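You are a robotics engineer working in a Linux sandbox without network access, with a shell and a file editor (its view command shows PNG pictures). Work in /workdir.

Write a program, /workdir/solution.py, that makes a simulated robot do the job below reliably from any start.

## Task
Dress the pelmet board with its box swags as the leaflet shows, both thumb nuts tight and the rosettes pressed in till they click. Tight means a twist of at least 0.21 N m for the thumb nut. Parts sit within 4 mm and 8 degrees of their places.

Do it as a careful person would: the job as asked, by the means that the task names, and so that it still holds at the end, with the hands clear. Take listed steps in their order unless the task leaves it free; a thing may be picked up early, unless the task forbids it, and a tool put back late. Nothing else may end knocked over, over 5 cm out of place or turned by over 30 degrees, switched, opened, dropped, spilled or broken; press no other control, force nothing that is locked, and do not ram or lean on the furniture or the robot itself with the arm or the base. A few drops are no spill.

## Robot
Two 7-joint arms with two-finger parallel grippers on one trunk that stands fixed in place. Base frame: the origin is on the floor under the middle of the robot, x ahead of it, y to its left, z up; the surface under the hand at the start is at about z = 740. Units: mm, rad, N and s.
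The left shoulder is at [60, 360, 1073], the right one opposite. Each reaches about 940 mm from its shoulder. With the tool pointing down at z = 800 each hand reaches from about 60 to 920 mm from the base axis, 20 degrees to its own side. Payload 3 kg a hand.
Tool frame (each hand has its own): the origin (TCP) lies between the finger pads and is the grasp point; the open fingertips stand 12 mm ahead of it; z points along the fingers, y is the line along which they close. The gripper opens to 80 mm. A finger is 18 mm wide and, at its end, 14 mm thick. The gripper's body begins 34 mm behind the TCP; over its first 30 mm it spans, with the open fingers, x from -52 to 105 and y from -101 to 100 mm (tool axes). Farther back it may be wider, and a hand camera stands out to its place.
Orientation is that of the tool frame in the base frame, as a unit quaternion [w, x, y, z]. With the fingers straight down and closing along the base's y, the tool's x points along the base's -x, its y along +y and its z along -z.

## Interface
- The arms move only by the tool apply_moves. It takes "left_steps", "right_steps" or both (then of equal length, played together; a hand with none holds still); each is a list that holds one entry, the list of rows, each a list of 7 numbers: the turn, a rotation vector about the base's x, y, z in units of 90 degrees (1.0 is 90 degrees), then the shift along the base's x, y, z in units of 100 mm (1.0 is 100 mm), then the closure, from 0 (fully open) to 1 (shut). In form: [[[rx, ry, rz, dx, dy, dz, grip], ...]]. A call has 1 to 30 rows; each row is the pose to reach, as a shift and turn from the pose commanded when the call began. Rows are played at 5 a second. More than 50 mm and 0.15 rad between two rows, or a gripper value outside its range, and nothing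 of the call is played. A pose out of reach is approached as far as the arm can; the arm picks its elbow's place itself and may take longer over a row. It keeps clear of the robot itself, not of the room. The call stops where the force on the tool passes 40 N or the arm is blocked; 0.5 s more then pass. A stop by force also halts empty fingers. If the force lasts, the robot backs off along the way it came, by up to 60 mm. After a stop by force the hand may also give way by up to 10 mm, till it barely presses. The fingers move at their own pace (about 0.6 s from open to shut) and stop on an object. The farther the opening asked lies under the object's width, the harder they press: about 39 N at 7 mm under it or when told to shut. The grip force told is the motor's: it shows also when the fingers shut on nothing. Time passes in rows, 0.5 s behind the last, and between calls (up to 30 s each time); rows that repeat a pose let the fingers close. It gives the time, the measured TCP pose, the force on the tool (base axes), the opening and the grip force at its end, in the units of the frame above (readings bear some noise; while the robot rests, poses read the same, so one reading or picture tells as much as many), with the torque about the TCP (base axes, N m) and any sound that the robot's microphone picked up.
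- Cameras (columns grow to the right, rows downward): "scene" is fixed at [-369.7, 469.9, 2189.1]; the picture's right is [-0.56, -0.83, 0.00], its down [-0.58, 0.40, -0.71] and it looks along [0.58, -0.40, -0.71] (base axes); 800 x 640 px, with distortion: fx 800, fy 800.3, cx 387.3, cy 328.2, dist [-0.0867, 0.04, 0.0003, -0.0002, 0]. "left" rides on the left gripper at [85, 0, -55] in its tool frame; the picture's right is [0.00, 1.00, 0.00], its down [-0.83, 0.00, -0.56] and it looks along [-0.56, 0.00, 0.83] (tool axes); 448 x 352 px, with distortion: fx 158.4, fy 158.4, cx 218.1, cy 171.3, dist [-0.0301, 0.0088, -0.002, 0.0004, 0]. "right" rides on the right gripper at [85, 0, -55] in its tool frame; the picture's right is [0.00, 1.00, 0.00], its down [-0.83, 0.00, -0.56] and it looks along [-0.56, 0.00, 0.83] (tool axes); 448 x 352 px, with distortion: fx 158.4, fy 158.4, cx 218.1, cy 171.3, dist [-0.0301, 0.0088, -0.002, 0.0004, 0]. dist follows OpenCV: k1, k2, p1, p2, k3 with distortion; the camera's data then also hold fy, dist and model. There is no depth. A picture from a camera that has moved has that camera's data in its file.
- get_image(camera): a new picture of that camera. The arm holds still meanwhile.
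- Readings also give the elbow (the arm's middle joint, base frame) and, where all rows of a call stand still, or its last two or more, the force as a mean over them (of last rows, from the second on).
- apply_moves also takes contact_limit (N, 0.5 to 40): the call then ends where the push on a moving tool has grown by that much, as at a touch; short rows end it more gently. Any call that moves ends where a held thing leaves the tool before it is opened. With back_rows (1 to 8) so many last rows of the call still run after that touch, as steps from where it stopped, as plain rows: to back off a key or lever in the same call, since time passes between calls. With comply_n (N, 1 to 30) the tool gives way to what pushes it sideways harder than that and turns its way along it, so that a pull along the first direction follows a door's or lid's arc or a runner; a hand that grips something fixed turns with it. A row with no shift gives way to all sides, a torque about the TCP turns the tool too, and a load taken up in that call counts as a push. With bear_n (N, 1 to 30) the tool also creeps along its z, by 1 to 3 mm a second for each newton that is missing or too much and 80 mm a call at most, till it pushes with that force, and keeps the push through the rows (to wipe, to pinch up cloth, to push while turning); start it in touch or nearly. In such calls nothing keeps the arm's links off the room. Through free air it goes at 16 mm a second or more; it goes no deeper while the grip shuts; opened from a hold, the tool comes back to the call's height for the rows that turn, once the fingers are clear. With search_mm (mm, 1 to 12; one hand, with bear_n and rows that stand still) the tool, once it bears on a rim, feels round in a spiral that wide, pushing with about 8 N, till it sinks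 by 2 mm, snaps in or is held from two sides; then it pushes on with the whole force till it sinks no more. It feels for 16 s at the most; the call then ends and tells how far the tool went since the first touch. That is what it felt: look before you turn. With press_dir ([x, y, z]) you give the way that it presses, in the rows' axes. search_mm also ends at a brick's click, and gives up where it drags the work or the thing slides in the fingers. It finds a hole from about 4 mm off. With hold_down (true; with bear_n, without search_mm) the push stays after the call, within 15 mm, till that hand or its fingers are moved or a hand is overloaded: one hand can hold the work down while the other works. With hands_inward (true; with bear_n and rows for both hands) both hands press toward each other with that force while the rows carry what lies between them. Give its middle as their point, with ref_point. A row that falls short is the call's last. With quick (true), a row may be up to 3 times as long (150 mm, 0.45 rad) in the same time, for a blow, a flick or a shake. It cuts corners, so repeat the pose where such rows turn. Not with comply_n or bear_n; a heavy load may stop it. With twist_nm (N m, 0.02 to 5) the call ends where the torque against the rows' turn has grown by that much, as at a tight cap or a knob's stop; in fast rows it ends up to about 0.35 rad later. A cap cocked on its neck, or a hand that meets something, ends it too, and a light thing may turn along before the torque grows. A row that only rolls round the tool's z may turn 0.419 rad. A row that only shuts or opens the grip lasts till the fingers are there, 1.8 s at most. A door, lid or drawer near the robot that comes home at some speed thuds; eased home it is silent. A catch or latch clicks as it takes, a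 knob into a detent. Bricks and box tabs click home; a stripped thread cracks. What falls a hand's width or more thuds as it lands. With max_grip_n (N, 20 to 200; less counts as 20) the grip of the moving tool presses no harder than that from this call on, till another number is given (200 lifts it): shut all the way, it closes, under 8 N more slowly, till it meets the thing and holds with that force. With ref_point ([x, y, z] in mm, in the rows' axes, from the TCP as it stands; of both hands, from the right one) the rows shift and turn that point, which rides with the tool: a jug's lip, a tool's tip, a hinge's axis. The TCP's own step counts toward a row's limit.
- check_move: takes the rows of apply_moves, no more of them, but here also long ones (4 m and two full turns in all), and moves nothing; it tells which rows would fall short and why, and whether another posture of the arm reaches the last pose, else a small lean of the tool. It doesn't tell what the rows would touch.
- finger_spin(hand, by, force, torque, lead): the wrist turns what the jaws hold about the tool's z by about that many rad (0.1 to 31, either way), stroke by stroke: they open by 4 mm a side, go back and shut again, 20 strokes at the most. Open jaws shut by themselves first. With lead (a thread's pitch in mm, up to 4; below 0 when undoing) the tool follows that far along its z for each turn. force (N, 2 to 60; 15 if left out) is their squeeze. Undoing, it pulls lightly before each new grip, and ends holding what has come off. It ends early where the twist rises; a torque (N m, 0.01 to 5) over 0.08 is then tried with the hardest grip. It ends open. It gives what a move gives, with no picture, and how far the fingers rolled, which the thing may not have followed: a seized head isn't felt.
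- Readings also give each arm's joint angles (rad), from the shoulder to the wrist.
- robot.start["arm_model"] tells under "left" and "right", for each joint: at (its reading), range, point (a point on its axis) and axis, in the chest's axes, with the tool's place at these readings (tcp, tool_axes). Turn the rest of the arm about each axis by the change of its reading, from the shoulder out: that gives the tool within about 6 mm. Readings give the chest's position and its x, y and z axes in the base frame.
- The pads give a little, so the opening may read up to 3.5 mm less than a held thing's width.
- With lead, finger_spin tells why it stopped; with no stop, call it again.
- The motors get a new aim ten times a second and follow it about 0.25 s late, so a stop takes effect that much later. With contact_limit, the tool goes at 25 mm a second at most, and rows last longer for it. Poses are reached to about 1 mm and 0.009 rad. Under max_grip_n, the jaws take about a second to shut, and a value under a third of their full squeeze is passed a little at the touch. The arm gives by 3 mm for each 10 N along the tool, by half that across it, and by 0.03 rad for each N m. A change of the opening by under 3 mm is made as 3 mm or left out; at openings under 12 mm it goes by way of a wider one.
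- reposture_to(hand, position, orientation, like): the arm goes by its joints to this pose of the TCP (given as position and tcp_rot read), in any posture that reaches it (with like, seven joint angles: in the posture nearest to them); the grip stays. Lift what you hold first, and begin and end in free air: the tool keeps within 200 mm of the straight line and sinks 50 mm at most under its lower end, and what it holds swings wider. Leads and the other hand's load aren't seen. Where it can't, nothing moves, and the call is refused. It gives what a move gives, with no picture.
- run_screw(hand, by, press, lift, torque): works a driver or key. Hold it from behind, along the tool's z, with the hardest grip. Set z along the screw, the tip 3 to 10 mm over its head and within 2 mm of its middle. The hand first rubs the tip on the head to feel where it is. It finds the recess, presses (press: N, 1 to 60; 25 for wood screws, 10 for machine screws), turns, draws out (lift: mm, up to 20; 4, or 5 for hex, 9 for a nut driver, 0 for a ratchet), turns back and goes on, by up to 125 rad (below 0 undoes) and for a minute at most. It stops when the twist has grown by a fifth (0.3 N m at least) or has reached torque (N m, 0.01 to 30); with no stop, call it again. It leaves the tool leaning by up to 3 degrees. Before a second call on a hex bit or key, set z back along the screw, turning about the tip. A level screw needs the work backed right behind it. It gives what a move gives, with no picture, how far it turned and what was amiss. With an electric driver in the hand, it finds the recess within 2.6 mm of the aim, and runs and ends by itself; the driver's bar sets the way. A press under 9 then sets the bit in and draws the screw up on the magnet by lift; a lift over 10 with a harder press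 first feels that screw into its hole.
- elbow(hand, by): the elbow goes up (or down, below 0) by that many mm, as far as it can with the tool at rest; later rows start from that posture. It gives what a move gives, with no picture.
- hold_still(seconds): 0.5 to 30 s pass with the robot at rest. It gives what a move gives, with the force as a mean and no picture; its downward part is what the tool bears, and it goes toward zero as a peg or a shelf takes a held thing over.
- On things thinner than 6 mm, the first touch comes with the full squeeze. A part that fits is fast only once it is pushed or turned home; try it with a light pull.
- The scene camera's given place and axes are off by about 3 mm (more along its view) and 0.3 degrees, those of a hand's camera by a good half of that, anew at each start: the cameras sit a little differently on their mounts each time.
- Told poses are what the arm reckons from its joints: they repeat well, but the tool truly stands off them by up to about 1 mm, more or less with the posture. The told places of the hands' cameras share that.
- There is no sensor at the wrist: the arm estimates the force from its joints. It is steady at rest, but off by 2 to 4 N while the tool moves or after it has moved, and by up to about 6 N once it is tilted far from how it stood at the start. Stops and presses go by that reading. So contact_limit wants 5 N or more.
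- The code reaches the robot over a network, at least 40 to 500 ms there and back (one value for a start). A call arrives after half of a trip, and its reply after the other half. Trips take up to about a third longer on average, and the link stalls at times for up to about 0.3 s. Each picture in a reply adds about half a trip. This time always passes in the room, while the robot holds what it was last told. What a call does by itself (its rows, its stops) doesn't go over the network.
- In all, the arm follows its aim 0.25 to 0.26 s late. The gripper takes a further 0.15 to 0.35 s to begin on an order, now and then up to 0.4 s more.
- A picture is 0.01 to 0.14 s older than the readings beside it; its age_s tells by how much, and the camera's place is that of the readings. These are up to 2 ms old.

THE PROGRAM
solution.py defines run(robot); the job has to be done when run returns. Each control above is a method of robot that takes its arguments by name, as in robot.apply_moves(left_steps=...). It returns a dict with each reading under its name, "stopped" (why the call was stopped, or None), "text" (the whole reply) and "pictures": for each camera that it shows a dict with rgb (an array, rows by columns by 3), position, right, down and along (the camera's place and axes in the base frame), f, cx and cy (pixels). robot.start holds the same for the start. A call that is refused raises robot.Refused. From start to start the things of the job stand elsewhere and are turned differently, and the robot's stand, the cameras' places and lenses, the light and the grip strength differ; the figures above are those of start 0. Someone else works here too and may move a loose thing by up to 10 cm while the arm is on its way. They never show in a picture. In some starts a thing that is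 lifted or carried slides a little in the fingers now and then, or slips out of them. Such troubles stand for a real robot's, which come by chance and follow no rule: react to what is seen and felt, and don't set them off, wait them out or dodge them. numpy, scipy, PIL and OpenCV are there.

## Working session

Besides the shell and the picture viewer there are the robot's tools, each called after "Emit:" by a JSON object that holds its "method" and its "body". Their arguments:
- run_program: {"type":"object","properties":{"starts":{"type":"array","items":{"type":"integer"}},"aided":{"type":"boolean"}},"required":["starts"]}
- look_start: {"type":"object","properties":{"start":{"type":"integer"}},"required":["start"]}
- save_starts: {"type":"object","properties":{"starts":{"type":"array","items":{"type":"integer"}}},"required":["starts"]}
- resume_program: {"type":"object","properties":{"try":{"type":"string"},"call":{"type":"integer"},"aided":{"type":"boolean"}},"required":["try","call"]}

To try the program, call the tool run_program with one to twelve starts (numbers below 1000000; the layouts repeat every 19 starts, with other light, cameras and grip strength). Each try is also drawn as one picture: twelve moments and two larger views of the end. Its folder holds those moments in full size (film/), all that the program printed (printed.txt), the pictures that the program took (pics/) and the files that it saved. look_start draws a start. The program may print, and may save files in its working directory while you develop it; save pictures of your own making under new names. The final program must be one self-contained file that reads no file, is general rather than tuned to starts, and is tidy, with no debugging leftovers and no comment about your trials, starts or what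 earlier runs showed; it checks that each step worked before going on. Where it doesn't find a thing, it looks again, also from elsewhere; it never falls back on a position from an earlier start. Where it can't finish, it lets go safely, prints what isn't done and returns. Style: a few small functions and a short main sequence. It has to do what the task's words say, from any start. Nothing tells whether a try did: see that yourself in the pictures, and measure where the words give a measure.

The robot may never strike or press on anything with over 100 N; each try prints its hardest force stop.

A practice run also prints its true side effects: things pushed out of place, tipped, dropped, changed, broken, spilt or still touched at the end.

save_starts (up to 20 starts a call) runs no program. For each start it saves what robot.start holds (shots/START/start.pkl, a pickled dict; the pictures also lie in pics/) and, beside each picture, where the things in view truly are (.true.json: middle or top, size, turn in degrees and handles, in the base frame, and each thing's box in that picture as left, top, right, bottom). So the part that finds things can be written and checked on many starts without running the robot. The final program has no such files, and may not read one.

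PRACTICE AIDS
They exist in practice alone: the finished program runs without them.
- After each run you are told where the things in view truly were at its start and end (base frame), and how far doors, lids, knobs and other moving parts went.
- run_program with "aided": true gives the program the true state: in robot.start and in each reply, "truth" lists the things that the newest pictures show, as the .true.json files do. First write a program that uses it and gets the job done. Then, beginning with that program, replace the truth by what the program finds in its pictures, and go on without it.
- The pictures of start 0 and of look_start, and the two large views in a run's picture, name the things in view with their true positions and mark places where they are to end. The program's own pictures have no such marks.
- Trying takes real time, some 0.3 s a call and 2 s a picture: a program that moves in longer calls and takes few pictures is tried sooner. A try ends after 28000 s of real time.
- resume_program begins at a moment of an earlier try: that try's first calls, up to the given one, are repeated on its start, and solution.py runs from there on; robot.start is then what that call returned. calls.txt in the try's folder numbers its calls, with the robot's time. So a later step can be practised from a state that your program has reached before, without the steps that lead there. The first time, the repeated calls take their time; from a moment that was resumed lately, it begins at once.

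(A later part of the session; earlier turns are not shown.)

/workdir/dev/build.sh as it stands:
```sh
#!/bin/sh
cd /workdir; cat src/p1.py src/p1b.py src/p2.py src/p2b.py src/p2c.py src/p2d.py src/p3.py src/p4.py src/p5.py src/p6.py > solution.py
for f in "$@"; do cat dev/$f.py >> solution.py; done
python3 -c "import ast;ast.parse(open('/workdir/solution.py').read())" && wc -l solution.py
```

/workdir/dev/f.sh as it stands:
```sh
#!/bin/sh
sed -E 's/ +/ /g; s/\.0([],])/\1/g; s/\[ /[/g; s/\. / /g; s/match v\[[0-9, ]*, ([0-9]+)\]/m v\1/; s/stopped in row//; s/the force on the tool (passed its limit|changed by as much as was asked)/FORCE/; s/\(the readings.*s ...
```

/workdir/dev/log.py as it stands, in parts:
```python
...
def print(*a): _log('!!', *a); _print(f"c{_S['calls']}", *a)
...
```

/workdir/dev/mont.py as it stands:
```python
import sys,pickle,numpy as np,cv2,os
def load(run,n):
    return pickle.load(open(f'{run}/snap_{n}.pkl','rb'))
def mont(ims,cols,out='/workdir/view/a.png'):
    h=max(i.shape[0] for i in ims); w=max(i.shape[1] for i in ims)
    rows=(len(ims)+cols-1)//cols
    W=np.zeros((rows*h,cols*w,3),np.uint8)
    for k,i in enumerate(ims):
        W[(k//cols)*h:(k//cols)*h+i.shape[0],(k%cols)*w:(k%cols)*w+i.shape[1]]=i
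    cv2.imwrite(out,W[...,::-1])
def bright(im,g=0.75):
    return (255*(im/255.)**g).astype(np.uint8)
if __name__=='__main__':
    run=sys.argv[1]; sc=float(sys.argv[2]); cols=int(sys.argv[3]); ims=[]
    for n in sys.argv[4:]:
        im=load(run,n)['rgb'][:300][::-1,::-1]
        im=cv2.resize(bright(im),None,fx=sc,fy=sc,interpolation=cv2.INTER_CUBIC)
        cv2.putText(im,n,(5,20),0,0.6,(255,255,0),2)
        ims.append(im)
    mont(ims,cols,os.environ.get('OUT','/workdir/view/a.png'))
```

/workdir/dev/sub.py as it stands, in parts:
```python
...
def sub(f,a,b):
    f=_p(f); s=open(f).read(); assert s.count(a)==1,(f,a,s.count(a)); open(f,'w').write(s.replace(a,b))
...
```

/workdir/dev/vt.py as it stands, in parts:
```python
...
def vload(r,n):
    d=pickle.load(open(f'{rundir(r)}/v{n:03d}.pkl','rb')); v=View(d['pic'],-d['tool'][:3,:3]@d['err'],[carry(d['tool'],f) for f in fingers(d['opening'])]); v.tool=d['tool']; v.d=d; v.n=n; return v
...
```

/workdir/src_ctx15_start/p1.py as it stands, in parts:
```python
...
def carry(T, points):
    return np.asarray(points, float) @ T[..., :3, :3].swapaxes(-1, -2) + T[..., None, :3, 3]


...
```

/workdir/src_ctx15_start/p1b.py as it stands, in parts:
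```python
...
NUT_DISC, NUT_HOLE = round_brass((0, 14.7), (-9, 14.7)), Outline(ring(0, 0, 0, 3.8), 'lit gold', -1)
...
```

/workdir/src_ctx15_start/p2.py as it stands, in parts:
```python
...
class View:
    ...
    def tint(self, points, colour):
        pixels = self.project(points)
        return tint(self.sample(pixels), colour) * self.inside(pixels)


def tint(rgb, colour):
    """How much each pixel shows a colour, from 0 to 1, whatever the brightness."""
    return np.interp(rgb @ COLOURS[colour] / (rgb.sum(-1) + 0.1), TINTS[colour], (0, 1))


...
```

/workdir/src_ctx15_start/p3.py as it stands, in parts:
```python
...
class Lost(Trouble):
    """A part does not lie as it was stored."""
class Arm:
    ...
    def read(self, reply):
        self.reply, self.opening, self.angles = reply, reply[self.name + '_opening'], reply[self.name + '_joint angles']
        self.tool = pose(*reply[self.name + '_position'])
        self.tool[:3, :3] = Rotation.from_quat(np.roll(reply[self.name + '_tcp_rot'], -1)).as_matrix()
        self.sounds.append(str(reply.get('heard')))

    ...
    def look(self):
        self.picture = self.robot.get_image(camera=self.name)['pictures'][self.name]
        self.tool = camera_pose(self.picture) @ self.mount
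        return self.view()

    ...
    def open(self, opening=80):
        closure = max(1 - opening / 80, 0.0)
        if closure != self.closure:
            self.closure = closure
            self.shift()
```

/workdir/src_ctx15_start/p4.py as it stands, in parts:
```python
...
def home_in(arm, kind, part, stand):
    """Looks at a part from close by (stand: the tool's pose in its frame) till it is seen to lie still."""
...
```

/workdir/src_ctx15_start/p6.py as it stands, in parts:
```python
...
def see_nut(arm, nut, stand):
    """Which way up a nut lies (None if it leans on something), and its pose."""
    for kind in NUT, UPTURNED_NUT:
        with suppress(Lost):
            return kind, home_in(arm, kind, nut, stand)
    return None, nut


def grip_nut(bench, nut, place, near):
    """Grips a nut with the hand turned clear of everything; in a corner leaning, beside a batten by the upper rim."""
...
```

```bash
cd /workdir; cat dev/sub.py; ls dev | tr '\n' ' '; for s in 227 228 235; do echo "-- $s"; grep -nE "!!|home_in" runs/070_start$s/log.txt | dev/f.sh 150 | head -14; done
```

```text
def _p(f): return '/workdir/' + (f if '.' in f else f'src/{f}.py')
def sub(f,a,b):
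    f=_p(f); s=open(f).read(); assert s.count(a)==1,(f,a,s.count(a)); open(f,'w').write(s.replace(a,b))
def between(f,a,b,new):
    f=_p(f); s=open(f).read(); assert s.count(a)==1,(f,a,s.count(a)); i=s.index(a); k=s.index(b,i) if b else len(s); open(f,'w').write(s[:i]+new+s[k:])
b2.py base.py bias.py build.sh cal_body.py drop.py e1.py e10.py e11.py e12.py e13.py e14.py e15.py e16.py e17.py e18.py e2.py e20.py e3.py e4.py e5.py e6.py e7.py e8.py e9.py f.sh ft.py ft1.py geo.py log.py m1.py m2.py m3.py m4.py mkset.py mont.py mv.py ortho.py par.sh pt.py ra.sh rb.sh res.py rl.sh set1.pkl show.py sub.py t1.py t10.py t11.py t12.py t13.py t14.py t15.py t16.py t17.py t18.py t19.py t2.py t20.py t21.py t22.py t23.py t24.py t25.py t25.sh t26.py t27.py t28.py t29.py t3.py t30.py t31.py t32.py t33.py t34.py t35.py t4.py t5.py t6.py t7.py t8.py t9.py t_ros.py vt.py vt_old.py x1.py x2.py x20.py x21.py x22.py x23.py x24.py x25.py x26.py x27.py x28.py x29.py x30.py x31.py x32.py x33.py -- 227
9: c16 v7 home_in at [-189.88 -34.07 -170.65 0 0 0.08] moved [0.8 -0.03 0.32 0 0 0.08] [1 1.]
16: c33 v9 home_in at [-170.44 42.43 -170.77 0 0 0.1 ] moved [0.76 -0.01 0.21 0 0 0.1 ] [1 1.]
23: c50 v11 home_in at [-67.56 1.75 -163.07 0.01 0 2.4 ] moved [0.36 0.54 1.04 0 0 0.02] [0.94 0.75 1 0.3 0.6 ]
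29: c69 v15 home_in at [-141.25 385.5 -43.53 -0 0 0.21] moved [0.32 0.18 0.77 -0 0 -0.08] [0.92 1 1 ]
40: c95 v20 home_in at [-139.6 -384.61 -43.78 0 -0 -0.14] moved [-0.37 -0.35 0.6 0 0 -0.24] [0.9 1 1 ]
52: c119 v25 home_in at [8.54 411.78 -7.9 -0 -0 0.33] moved [-0.04 0.44 0.39 -0 -0 -0.11] [0.86 1 1 ]
64: c142 v30 home_in at [8.97 311.38 -7.18 -0 -0 0.17] moved [-0.71 1.26 0.95 -0 -0 -0.1 ] [1 1 1.]
76: c164 v35 home_in at [10.23 -309.28 -7.64 -0 -0 -0.06] moved [-0.63 -0.77 0.58 -0 -0 -0.28] [1 1 1.]
89: c190 v41 home_in at [-126.85 -0.46 -163.19 -0 0 0.97] moved [0.12 -0.95 0.83 -0.01 -0 -0.01] [1 0 1 0 0.]
101: c216 v46 home_in at [-195.53 126.4 -170.77 0 0 0.09] moved [0.51 -0.58 0.2 0 0 0.09] [1 1.]
120: c251 v52 home_in at [-195.76 -123.5 -170.96 0 0 0 ] moved [-0.03 0.05 -0 0 0 0 ] [0 0.]
121: c255 v53 home_in at [-195.83 -123.51 -170.97 0 0 0 ] moved [-0.1 0.04 -0.01 0 0 0 ] [0 0.]
124:!!  9 (right hand): FORCE; 5 more tries
127: c265 v55 home_in at [-184.69 -192.25 -170.63 0 0 0.09] moved [0.62 0.45 0.33 0 0 0.09] [1 1.]
-- 228
9: c14 v7 home_in at [-160.99 1.3 -170.72 0 0 -9.99] moved [1.27 0.59 0.26 0 0 0.01] [1 1.]
16: c30 v9 home_in at [-190.8 58.67 -170.95 0 0 0 ] moved [-0.85 0.49 -0.04 0 0 0 ] [0.05 0 ]
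17: c34 v10 home_in at [-189.96 58.62 -170.9 0 0 -0 ] moved [-0.02 0.44 0 0 0 -0 ] [0 0.]
22:!! the fingers missed the thumb nut; 5 more tries
26: c49 v13 home_in at [-168.06 122.26 -170.74 0 0 -0 ] moved [0.78 0.9 0.18 0 0 -0 ] [1 1.]
33: c65 v15 home_in at [-77.42 -22.99 -164.14 -0.02 0 -0.06] moved [0.43 0.68 0.41 -0.01 0 0.08] [0.93 0.95 0.95 0.7 0.5 ]
39: c82 v19 home_in at [-141.2 384.3 -44.25 -0 -0 0.02] moved [0.72 -0.58 0.34 -0 -0 0.12] [0.88 1 1 ]
50: c108 v24 home_in at [-140.23 -384.15 -44.14 0 -0 -0.07] moved [1.04 1.45 0.39 0 -0 -0.11] [0.9 1 0.85]
62: c135 v29 home_in at [9.45 409.79 -8.2 -0 -0 0.02] moved [0.91 0.18 0.21 -0 -0 0.24] [0.75 1 1 ]
74: c158 v34 home_in at [9.18 309.89 -7.84 -0 -0 -0.16] moved [0.86 0.45 0.48 -0 -0 -0.25] [1 1 1.]
86: c181 v39 home_in at [9.85 -309.36 -7.88 -0 -0 0.01] moved [1.19 1.07 0.4 -0 -0 0.12] [1 1 1.]
99: c204 v45 home_in at [-124.95 -22.58 -163.45 -0.01 -0 0.23] moved [1.07 0.89 0.89 -0 -0 -0.05] [1 0.05 1 0 0 ]
111: c237 v50 home_in at [-194.96 101.53 -170.67 0 0 -0.01] moved [0.7 0.97 0.21 0 0 -0.01] [1 1.]
130: c272 v56 home_in at [-194.69 -148.87 -170.79 0 0 0.03] moved [0.45 1.53 0.07 0 0 0.03] [1 1.]
-- 235
9: c16 v7 home_in at [-184.1 97.85 -170.79 -0 0 -0.02] moved [0.8 -0.38 0.15 -0 0 -0.02] [1 1.]
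16: c33 v9 home_in at [-187.06 10.09 -170.96 -0 -0 0 ] moved [1.22 0.39 0.05 -0 -0 0 ] [0.36 0.1 ]
17: c37 v10 home_in at [-187.84 7.68 -171.03 -0 0 -0.02] moved [0.44 -2.03 -0.02 -0 0 -0.02] [0.41 0.1 ]
22:!! the fingers missed the thumb nut; 5 more tries
26: c54 v13 home_in at [-183.1 -80.76 -170.71 0 0 0.09] moved [1.01 0.28 0.21 0 0 0.09] [1 1.]
33: c71 v15 home_in at [-74.14 16.65 -163.7 0.01 0 4.34] moved [0.56 0.3 0.68 0.01 0 -0.04] [0.93 0.85 0.95 0.5 0.6 ]
39: c90 v19 home_in at [-141.67 384.73 -44.18 -0 -0 -0.03] moved [1.53 -0.57 0.28 -0 -0 -0.08] [0.88 1 1 ]
51: c123 v24 home_in at [-139.17 -384.49 -43.97 0 -0 -0.08] moved [0.96 0.01 0.48 0 -0 -0.19] [0.9 1 1 ]
63: c148 v29 home_in at [9.16 410.22 -8.37 -0 -0 -0.01] moved [1.63 0.22 0.15 -0 -0 -0.08] [0.76 1 1 ]
75: c175 v34 home_in at [8.78 310.28 -7.89 -0 0 -0.22] moved [1.36 0.78 0.41 -0 0 -0.3 ] [1 1 1.]
79:!!  4 (left hand): the held thing left the tool; 5 more tries
83: c187 v36 home_in at [9.24 310.04 -7.78 -0 0 -0.33] moved [1.58 1.1 0.57 -0 0 -0.21] [1 1 1.]
95: c209 v41 home_in at [10.5 -309.68 -7.71 -0 -0 -0.12] moved [-0.53 -0.62 0.54 -0 -0 0.03] [0.98 1 1 ]
108: c234 v47 home_in at [-125.07 15.43 -163.44 -0.01 0 0 ] moved [0.87 -1.36 1.16 -0.01 0 -0 ] [1 0 1 0 0.]
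```

```bash
cd /workdir; cat dev/base.py | head -50; cat dev/t30.py; sed -n 118,128p runs/070_start227/log.txt | dev/f.sh 200; grep -n "home_in" runs/06[789]*/log.txt | grep -E "\[ *0(\.[0-9]+)? +[0-9.]+ *\]$" | dev/f.sh 150 | head -20
```

```text
import numpy as np, cv2, pickle, os
np.set_printoptions(suppress=True)
from scipy.spatial.transform import Rotation as Rot

def quat_R(q):
    return Rot.from_quat([q[1], q[2], q[3], q[0]]).as_matrix()
def Rz(d): return Rot.from_euler('z', d, degrees=True).as_matrix()
def Ry(d): return Rot.from_euler('y', d, degrees=True).as_matrix()
def Rx(d): return Rot.from_euler('x', d, degrees=True).as_matrix()
DOWN = np.diag([-1.0, 1.0, -1.0])
CAM = np.array([85.0, 0, -55])

class Bot:
    def __init__(s, robot):
        s.r = robot; s.last = robot.start; s.grip = {'left': 0.0, 'right': 0.0}; s.n = 0
    def pose(s, h):
        return np.array(s.last[h + '_position'], float), quat_R(s.last[h + '_tcp_rot'])
    def go(s, h, p=None, R=None, grip=None, step=40.0, rstep=0.13, hold=0, **kw):
        while True:
            p0, R0 = s.pose(h)
            p1 = p0 if p is None else np.array(p, float)
            R1 = R0 if R is None else R
            rv = Rot.from_matrix(R1 @ R0.T).as_rotvec()
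            n = max(1, int(np.ceil(max(np.linalg.norm(p1 - p0) / step, np.linalg.norm(rv) / rstep))))
            if grip is not None: s.grip[h] = grip
            m = min(n, 30 - hold)
            rows = [list(rv * (i / n) / (np.pi / 2)) + list((p1 - p0) * (i / n) / 100) + [s.grip[h]] for i in range(1, m + 1)]
            rows += [rows[-1]] * hold
            s.last = s.r.apply_moves(**{h + '_steps': [[[float(v) for v in r] for r in rows]]}, **kw)
            if s.last['stopped']: print('STOPPED', s.last['stopped'])
            if m == n or s.last['stopped']: return s.last
    def snap(s, cam, name):
        rep = s.r.get_image(camera=cam)
        pic = dict(rep['pictures'][cam])
        pic['state'] = {k: v for k, v in s.last.items() if k != 'pictures'}
        pickle.dump(pic, open(f'snap_{name}.pkl', 'wb'))
        return pic
    def view(s, h, target, dist, yaw, pitch, name):
        """camera looks at target from dist; pitch = degrees under level, yaw = heading"""
        R = Rz(yaw) @ Ry(pitch - 55.72) @ DOWN
        along = R @ np.array([-0.5632, 0, 0.8263])
        c = np.array(target, float) - dist * along
        s.go(h, c - R @ CAM, R)
        print(name, np.round(c - R @ CAM), s.last[h + '_position'], s.last[h + '_joint angles'])
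        return s.snap(h, name)
    def fine(s, h, p, R=None, n=3, **kw):
        for i in range(n):
            s.go(h, p, R, **kw)
            p0, R0 = s.pose(h)
            if s.last['stopped'] or (np.linalg.norm(p0 - p) < 0.25 and (R is None or Rot.from_matrix(R @ R0.T).magnitude() < 0.002)): break
from vt import *
r=sys.argv[1]; ims=[]
for n in map(int,sys.argv[2].split(',')):
    v=vload(r,n); im=(np.clip(v.rgb/1.7,0,1)**0.8*255).astype(np.uint8)[:300][::-1,::-1].copy(); cv2.putText(im,f'v{n}',(4,14),0,0.5,(255,255,0),1); ims.append(im)
grid(ims,min(3,len(ims)),'a')
 c244 t601 r open/apply_ [27.68 -109.05 87.21 0.11 -0.23 28.59] F [-1.3, 2.2, -2] o 79.9 
 c248 v51 search [-195.7 -123.5 -0 ] [1 1.] | [-76.4 -135.8 0 ] [0.2 0.4] | [-78.7 155 0 ] [0.4 0 ]
 c251 v52 home_in at [-195.76 -123.5 -170.96 0 0 0 ] moved [-0.03 0.05 -0 0 0 0 ] [0 0.]
 c255 v53 home_in at [-195.83 -123.51 -170.97 0 0 0 ] moved [-0.1 0.04 -0.01 0 0 0 ] [0 0.]
 c256 t632 r open/apply_ [-195.77 -123.17 -123.99 -0.12 -0.34 0.1 ] F [-0.3, 1, -0.5] o 46.9 
 c257 t634 r move/apply_ [-194.57 -123.57 -157.39 0.34 -0.11 0.1 ] F [-1, 0.7, 0.8] o 46.9 row 9 (right hand): touch 
!!  9 (right hand): FORCE; 5 more tries
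 c258 t636 r open/apply_ [-194.57 -123.37 -157.49 0.34 -0.11 0.1 ] F [-1, -0.2, -0.1] o 79.9 
 c262 v54 search [-185.3 -192.7 0 ] [1 1.] | [-80.4 -136.1 0 ] [0.1 0.4] | [-79.2 155 0 ] [0.4 0 ]
 c265 v55 home_in at [-184.69 -192.25 -170.63 0 0 0.09] moved [0.62 0.45 0.33 0 0 0.09] [1 1.]
 c266 t655 r open/apply_ [-184.32 -192.23 -123.89 -0.23 -0 0.1 ] F [-0.9, 1.5, 0.6] o 46.9 
runs/067_start15/log.txt:20: c33 v9 home_in at [-167.96 38.87 -170.93 0 0 0.01] moved [1.89 0.23 0.09 0 0 0.01] [0.91 1 ]
runs/067_start15/log.txt:182: c319 v62 home_in at [-194.84 129.61 -170.65 0 0 0 ] moved [1.46 -0.28 0.25 0 0 0 ] [0.95 1 ]
runs/067_start15/log.txt:219: c378 v72 home_in at [-126.09 -131.74 -170.93 -0 -0 -49.97] moved [0.57 1.31 0.07 -0 -0 0.03] [0.55 0.2 ]
runs/067_start15/log.txt:220: c382 v73 home_in at [-124.04 -131.29 -170.91 -0 -0 -50 ] moved [1.54 3.17 0.09 0 -0 0 ] [0.17 0.5 ]
runs/067_start15/log.txt:223: c389 v75 home_in at [-125.83 -131.95 -170.92 -0 -0 -49.99] moved [1.28 1.44 0.1 0 -0 0.01] [0.68 0.2 ]
runs/067_start15/log.txt:224: c393 v76 home_in at [-127.83 -132.57 -170.95 -0 -0 -50 ] moved [0.46 -0.48 0.06 -0 -0 0 ] [0.08 0.1 ]
runs/067_start15/log.txt:227: c400 v78 home_in at [-125.55 -131.8 -170.96 -0 -0 -49.92] moved [1.17 1.98 0.06 0 -0 0.08] [0.64 0.25]
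runs/067_start15/log.txt:228: c404 v79 home_in at [-129.16 -132.39 -171.07 -0 -0 -50 ] moved [-0.7 -1.16 -0.05 -0 -0 -0 ] [0.12 0.1 ]
runs/067_start5/log.txt:174: c331 v62 home_in at [-80.71 -83.16 -170.83 0 0 -10.1 ] moved [1.29 0.1 0.12 -0 0 -0.1 ] [0.21 1 ]
runs/067_start5/log.txt:175: c335 v63 home_in at [-80.46 -83.49 -170.83 0 -0 -9.98] moved [1.59 -0.19 0.12 0 -0 0.02] [0.96 1 ]
runs/067_start8/log.txt:172: c345 v67 home_in at [-143.76 -64.15 -170.74 -0 0 -0.04] moved [2.43 1.71 0.16 -0 0 -0.04] [0.14 0.3 ]
runs/067_start8/log.txt:173: c349 v68 home_in at [-144.71 -63.84 -170.83 -0 0 0.01] moved [1.48 2.02 0.07 -0 0 0.01] [0.27 0.35]
runs/067_start8/log.txt:185: c383 v79 home_in at [-144.52 -63.92 -170.79 -0 0 0.03] moved [1.92 1.71 0.11 -0 0 0.03] [0.09 0.4 ]
runs/067_start8/log.txt:186: c387 v80 home_in at [-144.43 -62.17 -170.84 0 0 0.03] moved [2 3.46 0.06 0 0 0.03] [0.36 0.35]
runs/067_start8/log.txt:199: c421 v91 home_in at [-144.58 -63.52 -170.8 -0 0 0.01] moved [1.48 2.13 0.1 -0 0 0.01] [0.05 0.3 ]
runs/067_start8/log.txt:200: c425 v92 home_in at [-144.35 -61.69 -170.81 0 0 -0 ] moved [1.71 3.96 0.1 0 0 -0 ] [0.36 0.35]
runs/068_start15/log.txt:166: c289 v60 home_in at [-150.03 -59.53 -170.77 -0 0 -0.03] moved [1.16 0.55 0.14 -0 0 -0.03] [0.95 0.95]
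runs/068_start17/log.txt:166: c315 v71 home_in at [-5.72 -100.69 37.48 0 -0 -0.03] moved [-0.03 -0.4 0.02 0 -0 -0.03] [0.64 1 ]
runs/068_start7/log.txt:141: c268 v51 home_in at [-194.98 -109.37 -170.83 -0 0 -0.02] moved [1.19 1.72 0.07 -0 0 -0.02] [0.95 1 ]
runs/068_start9/log.txt:10: c16 v7 home_in at [-119.61 -91.87 -170.45 0 0 -39.99] moved [1.21 1.43 0.5 0 0 0.01] [0.92 1 ]
```

```bash
cd /workdir; dev/build.sh >/dev/null; cat dev/vt.py | head -40; cd dev; cat > t36.py <<'E'
from vt import *
import re
for r,vs in (('070_start227',[53]),('070_start228',[10]),('070_start235',[10]),('067_start15',[73,76,79]),('067_start8',[68,80,92])):
    log=open(f'/workdir/runs/{r}/log.txt').read()
    for n in vs:
        d=pickle.load(open(f'/workdir/runs/{r}/v{n:03d}.pkl','rb')); v=vload(r,n)
        fs=[f for f in pickle.load(open(f'/workdir/runs/{r}/fits.pkl','rb')) if f[0]==n and f[1]=='home_in']
        nut=fs[0][3]
        print(r,n,[round(float(v.tint(carry(nut,[s*NUT_DISC.points]),'gilt').mean()),2) for s in (0.3,0.5,0.7)])
E
python3 t36.py; python3 t30.py 070_start227 51,52,54
```

```text
import sys,pickle,glob,numpy as np,cv2
np.set_printoptions(suppress=True,precision=2,linewidth=170)
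sys.path.insert(0,'/workdir/dev')
from mont import mont,load,bright
src=''.join(open(f'/workdir/src/{n}.py').read() for n in ('p1','p1b','p2','p2b','p2c','p2d') if glob.glob(f'/workdir/src/{n}.py'))
exec(src)
def tcp(state,h):
    T=pose(*state[h+'_position']); q=state[h+'_tcp_rot']; T[:3,:3]=Rotation.from_quat([*q[1:],q[0]]).as_matrix(); return T
def six(T): return np.r_[T[:3,3],Rotation.from_matrix(T[:3,:3]).as_rotvec(degrees=True)]
def overlay(view,items,sc=3,crop=True,pad=25,lab='',chan=None,size=None):
    im=(np.clip(view.rgb/1.7,0,1)**0.8*255).astype(np.uint8)
    if chan is not None:
        c=view.rgb@np.array(COLOURS[chan]); im=np.repeat(np.clip(128+c*200,0,255).astype(np.uint8)[...,None],3,2)
    pts=[]
    for shape,T in items:
        for o in shape:
            p,n,off,c=edges(view,o,T,2.5); px=view.project(carry(T,p)); pts.append(np.c_[px,(c>0.03)&(abs(off)<1)])
    pts=np.vstack(pts) if pts else np.zeros((0,3))
    x0,y0,x1,y1=0,0,448,300
    if crop and len(pts):
        x0,y0=np.maximum(pts[:,:2].min(0)-pad,0).astype(int); x1,y1=np.minimum(pts[:,:2].max(0)+pad,(448,300)).astype(int)
    if size: sc=min(size[0]/(x1-x0),size[1]/(y1-y0))
    im=cv2.resize(im[y0:y1,x0:x1],None,fx=sc,fy=sc,interpolation=cv2.INTER_CUBIC)
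    for u,v,ok in pts:
        cv2.circle(im,(int(round(((u-x0+.5)*sc-.5)*16)),int(round(((v-y0+.5)*sc-.5)*16))),18,(0,255,0) if ok else (0,160,255),-1,cv2.LINE_AA,4)
    im=im[::-1,::-1].copy(); cv2.putText(im,lab,(4,14),0,0.45,(255,255,0),1)
    return im
def start(n): return pickle.load(open(f'/workdir/shots/{n}/start.pkl','rb'))

def rundir(r):
    g=glob.glob(f'/workdir/runs/{r}') or glob.glob(f'/workdir/runs/{r}_*'); return g[0]
def vload(r,n):
    d=pickle.load(open(f'{rundir(r)}/v{n:03d}.pkl','rb')); v=View(d['pic'],-d['tool'][:3,:3]@d['err'],[carry(d['tool'],f) for f in fingers(d['opening'])]); v.tool=d['tool']; v.d=d; v.n=n; return v
def fits_of(r): return [(n,who,[Outline(*o) for o in sh],g,sl,p) for n,who,sh,g,sl,p in pickle.load(open(f'{rundir(r)}/fits.pkl','rb'))]
def grid(ims,cols,name):
    h=max(i.shape[0] for i in ims); w=max(i.shape[1] for i in ims); rows=(len(ims)+cols-1)//cols
    out=np.zeros((rows*h,cols*w,3),np.uint8)
    for k,i in enumerate(ims): out[k//cols*h:k//cols*h+i.shape[0],k%cols*w:k%cols*w+i.shape[1]]=i
    cv2.imwrite(f'/workdir/view/{name}.png',out[...,::-1])
def show(r,ns,name='a',cols=2,size=(700,480),crop=True,chan=None,first=True):
070_start227 53 [0.0, 0.0, 0.02]
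070_start228 10 [0.0, 0.0, 0.0]
070_start235 10 [0.01, 0.01, 0.02]
067_start15 73 [0.81, 0.95, 0.97]
067_start15 76 [0.93, 0.98, 0.99]
067_start15 79 [0.98, 0.96, 1.0]
067_start8 68 [1.0, 0.98, 0.83]
067_start8 80 [1.0, 0.99, 0.87]
067_start8 92 [1.0, 1.0, 0.91]
```

View /workdir/view/a.png

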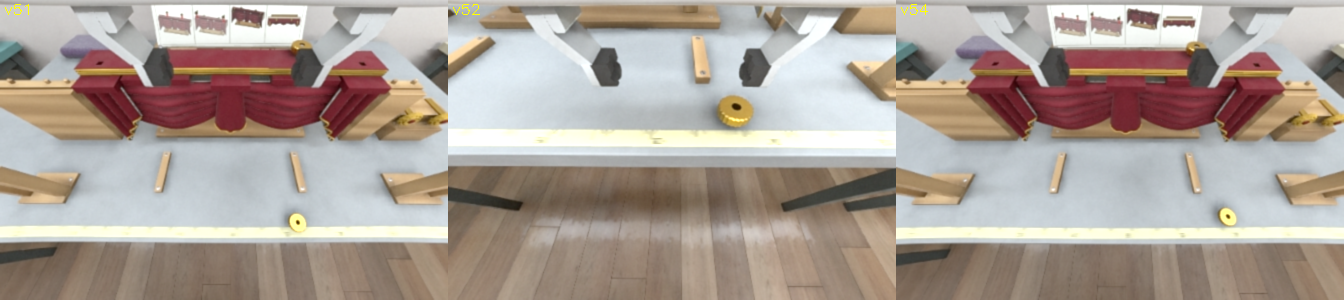

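```bash
cd /workdir/dev; python3 - <<'E'
from sub import *
sub('p6','''            return kind, home_in(arm, kind, nut, stand)
    return None, nut
''','''            return kind, home_in(arm, kind, nut, stand)
    if arm.look().tint(carry(nut, [0.5 * NUT_DISC.points]), 'gilt').mean() < 0.3:
        raise Lost('the thumb nut is not where it was')
    return None, nut
''')
E
cd ..; dev/build.sh log; awk 'length>120' src/*.py | wc -l
```

```text
1628 solution.py
26
```

Emit:
{"method": "run_program", "body": {"starts": [236,237,238,239,240,241,242,244,245,246,247,262]}}

```text
start 236: the program ran to its end; ended at 1090 s after 409 calls; force stops 0; side effects: none; picture: runs/073_start236/film.png
truly, at the start (base frame, mm): sample swag middle [587.0, 235.0, 815.0], turned -90.0 degrees; sample swag middle [587.0, -535.0, 815.0], turned -90.0 degrees; pleated tail middle [733.0, 160.0, 832.0], turned -90.0 degrees; pleated tail middle [733.0, -460.0, 832.0], turned -90.0 degrees; fabric bell middle [732.0, 260.0, 858.0], turned -90.0 degrees; cover strip middle [645.0, -170.0, 756.0], turned -91.0 degrees; thumb nut middle [560.0, -121.0, 747.0], turned -105.0 degrees; gold rosette middle [761.0, -554.0, 814.0], turned -90.0 degrees; thumb nut middle [557.0, -189.0, 747.0], turned -74.0 degrees; gold rosette middle [761.0, -626.0, 814.0], turned -90.0 degrees
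truly, at the end (base frame, mm): sample swag middle [727.0, -36.0, 870.0], turned -90.0 degrees; sample swag middle [727.0, -265.0, 870.0], turned -90.0 degrees; pleated tail middle [733.0, 160.0, 832.0], turned -90.0 degrees; pleated tail middle [733.0, -460.0, 832.0], turned -90.0 degrees; fabric bell middle [667.0, 199.0, 800.0], turned -90.0 degrees; cover strip middle [600.0, -169.0, 756.0], turned -91.0 degrees; thumb nut middle [543.0, -47.0, 747.0], turned -113.0 degrees; gold rosette middle [761.0, -554.0, 814.0], turned -90.0 degrees; thumb nut middle [543.0, -285.0, 747.0], turned -73.0 degrees; gold rosette middle [761.0, -626.0, 814.0], turned -90.0 degrees
c19 the thumb nut is not where it was; 7 more tries
c114 stopped in row 4 (left hand): the held thing left the tool; 7 more tries
c159 the bell lies out of reach; 6 more tries
c200 the bell lies out of reach; 5 more tries
c241 the bell lies out of reach; 4 more tries
c284 the bell lies out of reach; 3 more tries
c325 the bell lies out of reach; 2 more tries
c366 the bell lies out of reach; 1 more tries
c407 the bell lies out of reach; 0 more tries
c407 Gave up: the bell lies out of reach. Not done: the bell, the left tail, the right tail, the cover strip, the right thumb nut, tightening it, the left thumb nut, tightening it, the left rosette, pressing it in, the right rosette, pressing it in

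start 237: the program ran to its end; ended at 1357 s after 703 calls; force stops 0; side effects: pm nut1 on the floor; picture: runs/073_start237/film.png
truly, at the start (base frame, mm): sample swag middle [587.0, 235.0, 815.0], turned -90.0 degrees; sample swag middle [587.0, -535.0, 815.0], turned -90.0 degrees; pleated tail middle [733.0, 160.0, 832.0], turned -90.0 degrees; pleated tail middle [733.0, -460.0, 832.0], turned -90.0 degrees; fabric bell middle [732.0, 260.0, 858.0], turned -90.0 degrees; cover strip middle [685.0, -147.0, 756.0], turned -89.0 degrees; thumb nut middle [598.0, -89.0, 747.0], turned -63.0 degrees; gold rosette middle [761.0, -554.0, 814.0], turned -90.0 degrees; thumb nut middle [617.0, -241.0, 747.0], turned -79.0 degrees; gold rosette middle [761.0, -626.0, 814.0], turned -90.0 degrees
truly, at the end (base frame, mm): sample swag middle [726.0, -35.0, 870.0], turned -90.0 degrees; sample swag middle [726.0, -264.0, 870.0], turned -90.0 degrees; pleated tail middle [723.0, 53.0, 851.0], turned -90.0 degrees; pleated tail middle [723.0, -353.0, 852.0], turned -90.0 degrees; fabric bell middle [722.0, -151.0, 878.0], turned -89.0 degrees; cover strip middle [751.0, -149.0, 943.0], turned -90.0 degrees; thumb nut middle [764.0, -260.0, 956.0], turned -80.0 degrees; gold rosette middle [761.0, -554.0, 814.0], turned -90.0 degrees; thumb nut middle [775.0, -325.0, 14.0], turned -140.0 degrees; gold rosette middle [761.0, -626.0, 814.0], turned -90.0 degrees
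c238 stopped in row 4 (right hand): the held thing left the tool; 7 more tries
c360 no thumb nut is to be seen; 7 more tries
c408 no thumb nut is to be seen; 6 more tries
c459 no thumb nut is to be seen; 5 more tries
c507 no thumb nut is to be seen; 4 more tries
c555 no thumb nut is to be seen; 3 more tries
c606 no thumb nut is to be seen; 2 more tries
c654 no thumb nut is to be seen; 1 more tries
c702 no thumb nut is to be seen; 0 more tries
c702 Gave up: no thumb nut is to be seen. Not done: the left thumb nut, tightening it, the left rosette, pressing it in, the right rosette, pressing it in

start 238: the program ran to its end; ended at 1225 s after 390 calls; force stops 0; side effects: none; picture: runs/073_start238/film.png
truly, at the start (base frame, mm): sample swag middle [587.0, 235.0, 815.0], turned -90.0 degrees; sample swag middle [587.0, -535.0, 815.0], turned -90.0 degrees; pleated tail middle [733.0, 160.0, 832.0], turned -90.0 degrees; pleated tail middle [733.0, -460.0, 832.0], turned -90.0 degrees; fabric bell middle [732.0, 260.0, 858.0], turned -90.0 degrees; cover strip middle [641.0, -142.0, 756.0], turned -89.0 degrees; thumb nut middle [546.0, -117.0, 747.0], turned -81.0 degrees; gold rosette middle [761.0, -554.0, 814.0], turned -90.0 degrees; thumb nut middle [577.0, -243.0, 747.0], turned -85.0 degrees; gold rosette middle [761.0, -626.0, 814.0], turned -90.0 degrees
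truly, at the end (base frame, mm): sample swag middle [727.0, -36.0, 870.0], turned -90.0 degrees; sample swag middle [726.0, -265.0, 870.0], turned -90.0 degrees; pleated tail middle [724.0, 52.0, 852.0], turned -90.0 degrees; pleated tail middle [722.0, -351.0, 852.0], turned -90.0 degrees; fabric bell middle [722.0, -151.0, 877.0], turned -90.0 degrees; cover strip middle [752.0, -150.0, 943.0], turned -90.0 degrees; thumb nut middle [764.0, -40.0, 956.0], turned -92.0 degrees; gold rosette middle [715.0, -352.0, 943.0], turned -90.0 degrees; thumb nut middle [764.0, -260.0, 956.0], turned -79.0 degrees; gold rosette middle [715.0, 52.0, 943.0], turned -90.0 degrees

start 239: the program ran to its end; ended at 981 s after 366 calls; force stops 0; side effects: none; picture: runs/073_start239/film.png
truly, at the start (base frame, mm): sample swag middle [587.0, 235.0, 815.0], turned -90.0 degrees; sample swag middle [587.0, -535.0, 815.0], turned -90.0 degrees; pleated tail middle [733.0, 160.0, 832.0], turned -90.0 degrees; pleated tail middle [733.0, -460.0, 832.0], turned -90.0 degrees; fabric bell middle [732.0, 260.0, 858.0], turned -90.0 degrees; cover strip middle [654.0, -150.0, 756.0], turned -96.0 degrees; thumb nut middle [549.0, -105.0, 747.0], turned -70.0 degrees; gold rosette middle [760.0, -554.0, 814.0], turned -90.0 degrees; thumb nut middle [546.0, -242.0, 747.0], turned -93.0 degrees; gold rosette middle [760.0, -626.0, 814.0], turned -90.0 degrees
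truly, at the end (base frame, mm): sample swag middle [727.0, -36.0, 870.0], turned -90.0 degrees; sample swag middle [726.0, -265.0, 870.0], turned -90.0 degrees; pleated tail middle [724.0, 52.0, 852.0], turned -90.0 degrees; pleated tail middle [723.0, -353.0, 852.0], turned -90.0 degrees; fabric bell middle [722.0, -150.0, 878.0], turned -89.0 degrees; cover strip middle [751.0, -150.0, 943.0], turned -90.0 degrees; thumb nut middle [764.0, -260.0, 956.0], turned -79.0 degrees; gold rosette middle [715.0, -352.0, 943.0], turned -90.0 degrees; thumb nut middle [764.0, -40.0, 956.0], turned -102.0 degrees; gold rosette middle [715.0, 52.0, 943.0], turned -90.0 degrees

start 240: the program ran to its end; ended at 1044 s after 326 calls; force stops 0; side effects: none; picture: runs/073_start240/film.png
truly, at the start (base frame, mm): sample swag middle [587.0, 235.0, 815.0], turned -90.0 degrees; sample swag middle [587.0, -535.0, 815.0], turned -90.0 degrees; pleated tail middle [733.0, 160.0, 832.0], turned -90.0 degrees; pleated tail middle [733.0, -460.0, 832.0], turned -90.0 degrees; fabric bell middle [732.0, 260.0, 858.0], turned -90.0 degrees; cover strip middle [676.0, -141.0, 756.0], turned -94.0 degrees; thumb nut middle [555.0, -13.0, 747.0], turned -107.0 degrees; gold rosette middle [760.0, -554.0, 814.0], turned -90.0 degrees; thumb nut middle [550.0, -263.0, 747.0], turned -116.0 degrees; gold rosette middle [760.0, -626.0, 814.0], turned -90.0 degrees
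truly, at the end (base frame, mm): sample swag middle [727.0, -35.0, 870.0], turned -90.0 degrees; sample swag middle [727.0, -265.0, 870.0], turned -90.0 degrees; pleated tail middle [724.0, 52.0, 852.0], turned -90.0 degrees; pleated tail middle [723.0, -352.0, 852.0], turned -91.0 degrees; fabric bell middle [722.0, -150.0, 877.0], turned -90.0 degrees; cover strip middle [752.0, -151.0, 943.0], turned -90.0 degrees; thumb nut middle [764.0, -40.0, 956.0], turned -125.0 degrees; gold rosette middle [715.0, -353.0, 943.0], turned -90.0 degrees; thumb nut middle [764.0, -260.0, 956.0], turned -124.0 degrees; gold rosette middle [716.0, 51.0, 943.0], turned -90.0 degrees

start 241: the program ran to its end; ended at 968 s after 357 calls; force stops 0; side effects: none; picture: runs/073_start241/film.png
truly, at the start (base frame, mm): sample swag middle [587.0, 235.0, 815.0], turned -90.0 degrees; sample swag middle [587.0, -535.0, 815.0], turned -90.0 degrees; pleated tail middle [733.0, 160.0, 832.0], turned -90.0 degrees; pleated tail middle [733.0, -460.0, 832.0], turned -90.0 degrees; fabric bell middle [732.0, 260.0, 858.0], turned -90.0 degrees; cover strip middle [650.0, -132.0, 756.0], turned -90.0 degrees; thumb nut middle [562.0, -8.0, 747.0], turned -110.0 degrees; gold rosette middle [760.0, -554.0, 814.0], turned -90.0 degrees; thumb nut middle [558.0, -251.0, 747.0], turned -93.0 degrees; gold rosette middle [760.0, -626.0, 814.0], turned -90.0 degrees
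truly, at the end (base frame, mm): sample swag middle [727.0, -36.0, 870.0], turned -90.0 degrees; sample swag middle [727.0, -265.0, 870.0], turned -90.0 degrees; pleated tail middle [724.0, 52.0, 852.0], turned -90.0 degrees; pleated tail middle [723.0, -353.0, 852.0], turned -90.0 degrees; fabric bell middle [722.0, -151.0, 878.0], turned -90.0 degrees; cover strip middle [752.0, -150.0, 943.0], turned -90.0 degrees; thumb nut middle [764.0, -260.0, 956.0], turned -123.0 degrees; gold rosette middle [715.0, -352.0, 943.0], turned -90.0 degrees; thumb nut middle [764.0, -40.0, 956.0], turned -109.0 degrees; gold rosette middle [716.0, 52.0, 943.0], turned -90.0 degrees

start 242: the program ran to its end; ended at 1135 s after 397 calls; force stops 1, the hardest at 40 N; side effects: none; picture: runs/073_start242/film.png
truly, at the start (base frame, mm): sample swag middle [587.0, 235.0, 815.0], turned -90.0 degrees; sample swag middle [587.0, -535.0, 815.0], turned -90.0 degrees; pleated tail middle [733.0, 160.0, 832.0], turned -90.0 degrees; pleated tail middle [733.0, -460.0, 832.0], turned -90.0 degrees; fabric bell middle [732.0, 260.0, 858.0], turned -90.0 degrees; cover strip middle [656.0, -137.0, 756.0], turned -92.0 degrees; thumb nut middle [550.0, -16.0, 747.0], turned -109.0 degrees; gold rosette middle [761.0, -554.0, 814.0], turned -90.0 degrees; thumb nut middle [559.0, -253.0, 747.0], turned -112.0 degrees; gold rosette middle [761.0, -626.0, 814.0], turned -90.0 degrees
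truly, at the end (base frame, mm): sample swag middle [727.0, -37.0, 870.0], turned -90.0 degrees; sample swag middle [727.0, -265.0, 870.0], turned -90.0 degrees; pleated tail middle [723.0, 52.0, 852.0], turned -90.0 degrees; pleated tail middle [724.0, -352.0, 851.0], turned -90.0 degrees; fabric bell middle [722.0, -149.0, 878.0], turned -90.0 degrees; cover strip middle [752.0, -149.0, 943.0], turned -90.0 degrees; thumb nut middle [764.0, -260.0, 956.0], turned -126.0 degrees; gold rosette middle [715.0, -351.0, 943.0], turned -90.0 degrees; thumb nut middle [764.0, -40.0, 956.0], turned -128.0 degrees; gold rosette middle [716.0, 53.0, 943.0], turned -90.0 degrees
c241 the thumb nut is not where it was; 7 more tries

start 244: the program ran to its end; ended at 1130 s after 372 calls; force stops 0; side effects: none; picture: runs/073_start244/film.png
truly, at the start (base frame, mm): sample swag middle [587.0, 235.0, 815.0], turned -90.0 degrees; sample swag middle [587.0, -535.0, 815.0], turned -90.0 degrees; pleated tail middle [733.0, 160.0, 832.0], turned -90.0 degrees; pleated tail middle [733.0, -460.0, 832.0], turned -90.0 degrees; fabric bell middle [732.0, 260.0, 858.0], turned -90.0 degrees; cover strip middle [674.0, -169.0, 756.0], turned -86.0 degrees; thumb nut middle [547.0, -76.0, 747.0], turned -82.0 degrees; gold rosette middle [760.0, -554.0, 814.0], turned -90.0 degrees; thumb nut middle [563.0, -249.0, 747.0], turned -107.0 degrees; gold rosette middle [760.0, -626.0, 814.0], turned -90.0 degrees
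truly, at the end (base frame, mm): sample swag middle [727.0, -36.0, 870.0], turned -90.0 degrees; sample swag middle [727.0, -264.0, 870.0], turned -90.0 degrees; pleated tail middle [724.0, 52.0, 852.0], turned -90.0 degrees; pleated tail middle [724.0, -352.0, 852.0], turned -90.0 degrees; fabric bell middle [722.0, -150.0, 877.0], turned -90.0 degrees; cover strip middle [752.0, -150.0, 943.0], turned -90.0 degrees; thumb nut middle [764.0, -40.0, 956.0], turned -94.0 degrees; gold rosette middle [715.0, -352.0, 943.0], turned -90.0 degrees; thumb nut middle [764.0, -260.0, 956.0], turned -121.0 degrees; gold rosette middle [715.0, 52.0, 943.0], turned -90.0 degrees

start 245: the program ran to its end; ended at 1179 s after 413 calls; force stops 1, the hardest at 40 N; side effects: none; picture: runs/073_start245/film.png
truly, at the start (base frame, mm): sample swag middle [587.0, 235.0, 815.0], turned -90.0 degrees; sample swag middle [587.0, -535.0, 815.0], turned -90.0 degrees; pleated tail middle [733.0, 160.0, 832.0], turned -90.0 degrees; pleated tail middle [733.0, -460.0, 832.0], turned -90.0 degrees; fabric bell middle [732.0, 260.0, 858.0], turned -90.0 degrees; cover strip middle [646.0, -141.0, 756.0], turned -86.0 degrees; thumb nut middle [543.0, -99.0, 747.0], turned -86.0 degrees; gold rosette middle [760.0, -554.0, 814.0], turned -90.0 degrees; thumb nut middle [548.0, -214.0, 747.0], turned -82.0 degrees; gold rosette middle [760.0, -626.0, 814.0], turned -90.0 degrees
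truly, at the end (base frame, mm): sample swag middle [727.0, -36.0, 870.0], turned -90.0 degrees; sample swag middle [726.0, -265.0, 870.0], turned -90.0 degrees; pleated tail middle [724.0, 51.0, 852.0], turned -90.0 degrees; pleated tail middle [722.0, -353.0, 852.0], turned -89.0 degrees; fabric bell middle [722.0, -151.0, 878.0], turned -90.0 degrees; cover strip middle [752.0, -151.0, 943.0], turned -90.0 degrees; thumb nut middle [764.0, -40.0, 956.0], turned 12.0 degrees; gold rosette middle [715.0, -353.0, 943.0], turned -91.0 degrees; thumb nut middle [764.0, -260.0, 956.0], turned -113.0 degrees; gold rosette middle [715.0, 51.0, 943.0], turned -90.0 degrees
c21 the thumb nut is not where it was; 7 more tries
c281 stopped in row 4 (right hand): the held thing left the tool; 7 more tries
c296 stopped in row 8 (right hand): the held thing left the tool; 6 more tries

start 246: the program ran to its end; ended at 1591 s after 618 calls; force stops 0; side effects: none; picture: runs/073_start246/film.png
truly, at the start (base frame, mm): sample swag middle [587.0, 235.0, 815.0], turned -90.0 degrees; sample swag middle [587.0, -535.0, 815.0], turned -90.0 degrees; pleated tail middle [733.0, 160.0, 832.0], turned -90.0 degrees; pleated tail middle [733.0, -460.0, 832.0], turned -90.0 degrees; fabric bell middle [732.0, 260.0, 858.0], turned -90.0 degrees; cover strip middle [656.0, -150.0, 756.0], turned -88.0 degrees; thumb nut middle [566.0, -108.0, 747.0], turned -114.0 degrees; gold rosette middle [761.0, -554.0, 814.0], turned -90.0 degrees; thumb nut middle [546.0, -185.0, 747.0], turned -79.0 degrees; gold rosette middle [761.0, -626.0, 814.0], turned -90.0 degrees
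truly, at the end (base frame, mm): sample swag middle [726.0, -36.0, 870.0], turned -90.0 degrees; sample swag middle [726.0, -264.0, 870.0], turned -90.0 degrees; pleated tail middle [723.0, 53.0, 852.0], turned -90.0 degrees; pleated tail middle [723.0, -352.0, 852.0], turned -90.0 degrees; fabric bell middle [722.0, -151.0, 877.0], turned -91.0 degrees; cover strip middle [752.0, -149.0, 943.0], turned -90.0 degrees; thumb nut middle [764.0, -260.0, 956.0], turned -77.0 degrees; gold rosette middle [715.0, -351.0, 943.0], turned -90.0 degrees; thumb nut middle [764.0, -40.0, 956.0], turned -89.0 degrees; gold rosette middle [715.0, 53.0, 943.0], turned -90.0 degrees
c73 stopped in row 6 (left hand): the held thing left the tool; 7 more tries
c146 stopped in row 5 (left hand): the held thing left the tool; 7 more tries
c246 stopped in row 8 (left hand): the held thing left the tool; 6 more tries
c461 stopped in row 3 (right hand): the held thing left the tool; 7 more tries
c475 stopped in row 4 (right hand): the held thing left the tool; 6 more tries

start 247: the program ran to its end; ended at 988 s after 344 calls; force stops 0; side effects: none; picture: runs/073_start247/film.png
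truly, at the start (base frame, mm): sample swag middle [587.0, 235.0, 815.0], turned -90.0 degrees; sample swag middle [587.0, -535.0, 815.0], turned -90.0 degrees; pleated tail middle [733.0, 160.0, 832.0], turned -90.0 degrees; pleated tail middle [733.0, -460.0, 832.0], turned -90.0 degrees; fabric bell middle [732.0, 260.0, 858.0], turned -90.0 degrees; cover strip middle [647.0, -173.0, 756.0], turned -90.0 degrees; thumb nut middle [576.0, -149.0, 747.0], turned -62.0 degrees; gold rosette middle [760.0, -554.0, 814.0], turned -90.0 degrees; thumb nut middle [548.0, -91.0, 747.0], turned -84.0 degrees; gold rosette middle [760.0, -626.0, 814.0], turned -90.0 degrees
truly, at the end (base frame, mm): sample swag middle [727.0, -36.0, 870.0], turned -90.0 degrees; sample swag middle [726.0, -265.0, 870.0], turned -90.0 degrees; pleated tail middle [724.0, 52.0, 852.0], turned -90.0 degrees; pleated tail middle [724.0, -353.0, 852.0], turned -90.0 degrees; fabric bell middle [722.0, -151.0, 878.0], turned -90.0 degrees; cover strip middle [752.0, -151.0, 943.0], turned -90.0 degrees; thumb nut middle [764.0, -260.0, 956.0], turned -78.0 degrees; gold rosette middle [715.0, -353.0, 943.0], turned -90.0 degrees; thumb nut middle [764.0, -40.0, 956.0], turned -78.0 degrees; gold rosette middle [716.0, 51.0, 943.0], turned -90.0 degrees

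start 262: the program ran to its end; ended at 1193 s after 417 calls; force stops 0; side effects: none; picture: runs/073_start262/film.png
truly, at the start (base frame, mm): sample swag middle [581.0, -249.0, 815.0], turned -135.0 degrees; sample swag middle [37.0, -793.0, 815.0], turned -135.0 degrees; pleated tail middle [632.0, -405.0, 832.0], turned -135.0 degrees; pleated tail middle [193.0, -844.0, 832.0], turned -135.0 degrees; fabric bell middle [701.0, -334.0, 858.0], turned -135.0 degrees; cover strip middle [365.0, -569.0, 756.0], turned -137.0 degrees; thumb nut middle [324.0, -480.0, 747.0], turned -151.0 degrees; gold rosette middle [146.0, -930.0, 814.0], turned -135.0 degrees; thumb nut middle [244.0, -556.0, 747.0], turned -119.0 degrees; gold rosette middle [95.0, -980.0, 814.0], turned -135.0 degrees
truly, at the end (base frame, mm): sample swag middle [488.0, -540.0, 870.0], turned -135.0 degrees; sample swag middle [327.0, -701.0, 870.0], turned -135.0 degrees; pleated tail middle [632.0, -405.0, 832.0], turned -135.0 degrees; pleated tail middle [193.0, -844.0, 832.0], turned -135.0 degrees; fabric bell middle [640.0, -300.0, 783.0], turned -152.0 degrees; cover strip middle [322.0, -525.0, 756.0], turned -135.0 degrees; thumb nut middle [367.0, -398.0, 747.0], turned -159.0 degrees; thumb nut middle [181.0, -581.0, 747.0], turned -117.0 degrees; gold rosette middle [95.0, -980.0, 814.0], turned -135.0 degrees
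c21 the thumb nut is not where it was; 7 more tries
c74 stopped in row 4 (right hand): the held thing left the tool; 7 more tries
c163 stopped in row 4 (right hand): the held thing left the tool; 7 more tries
c205 the bell is not to be found on the bench; 6 more tries
c240 the bell is not to be found on the bench; 5 more tries
c275 the bell is not to be found on the bench; 4 more tries
c309 the bell is not to be found on the bench; 3 more tries
c345 the bell is not to be found on the bench; 2 more tries
c379 the bell is not to be found on the bench; 1 more tries
c415 the bell is not to be found on the bench; 0 more tries
c415 Gave up: the bell is not to be found on the bench. Not done: the bell, the left tail, the right tail, the cover strip, the right thumb nut, tightening it, the left thumb nut, tightening it, the left rosette, pressing it in, the right rosette, pressing it in
```

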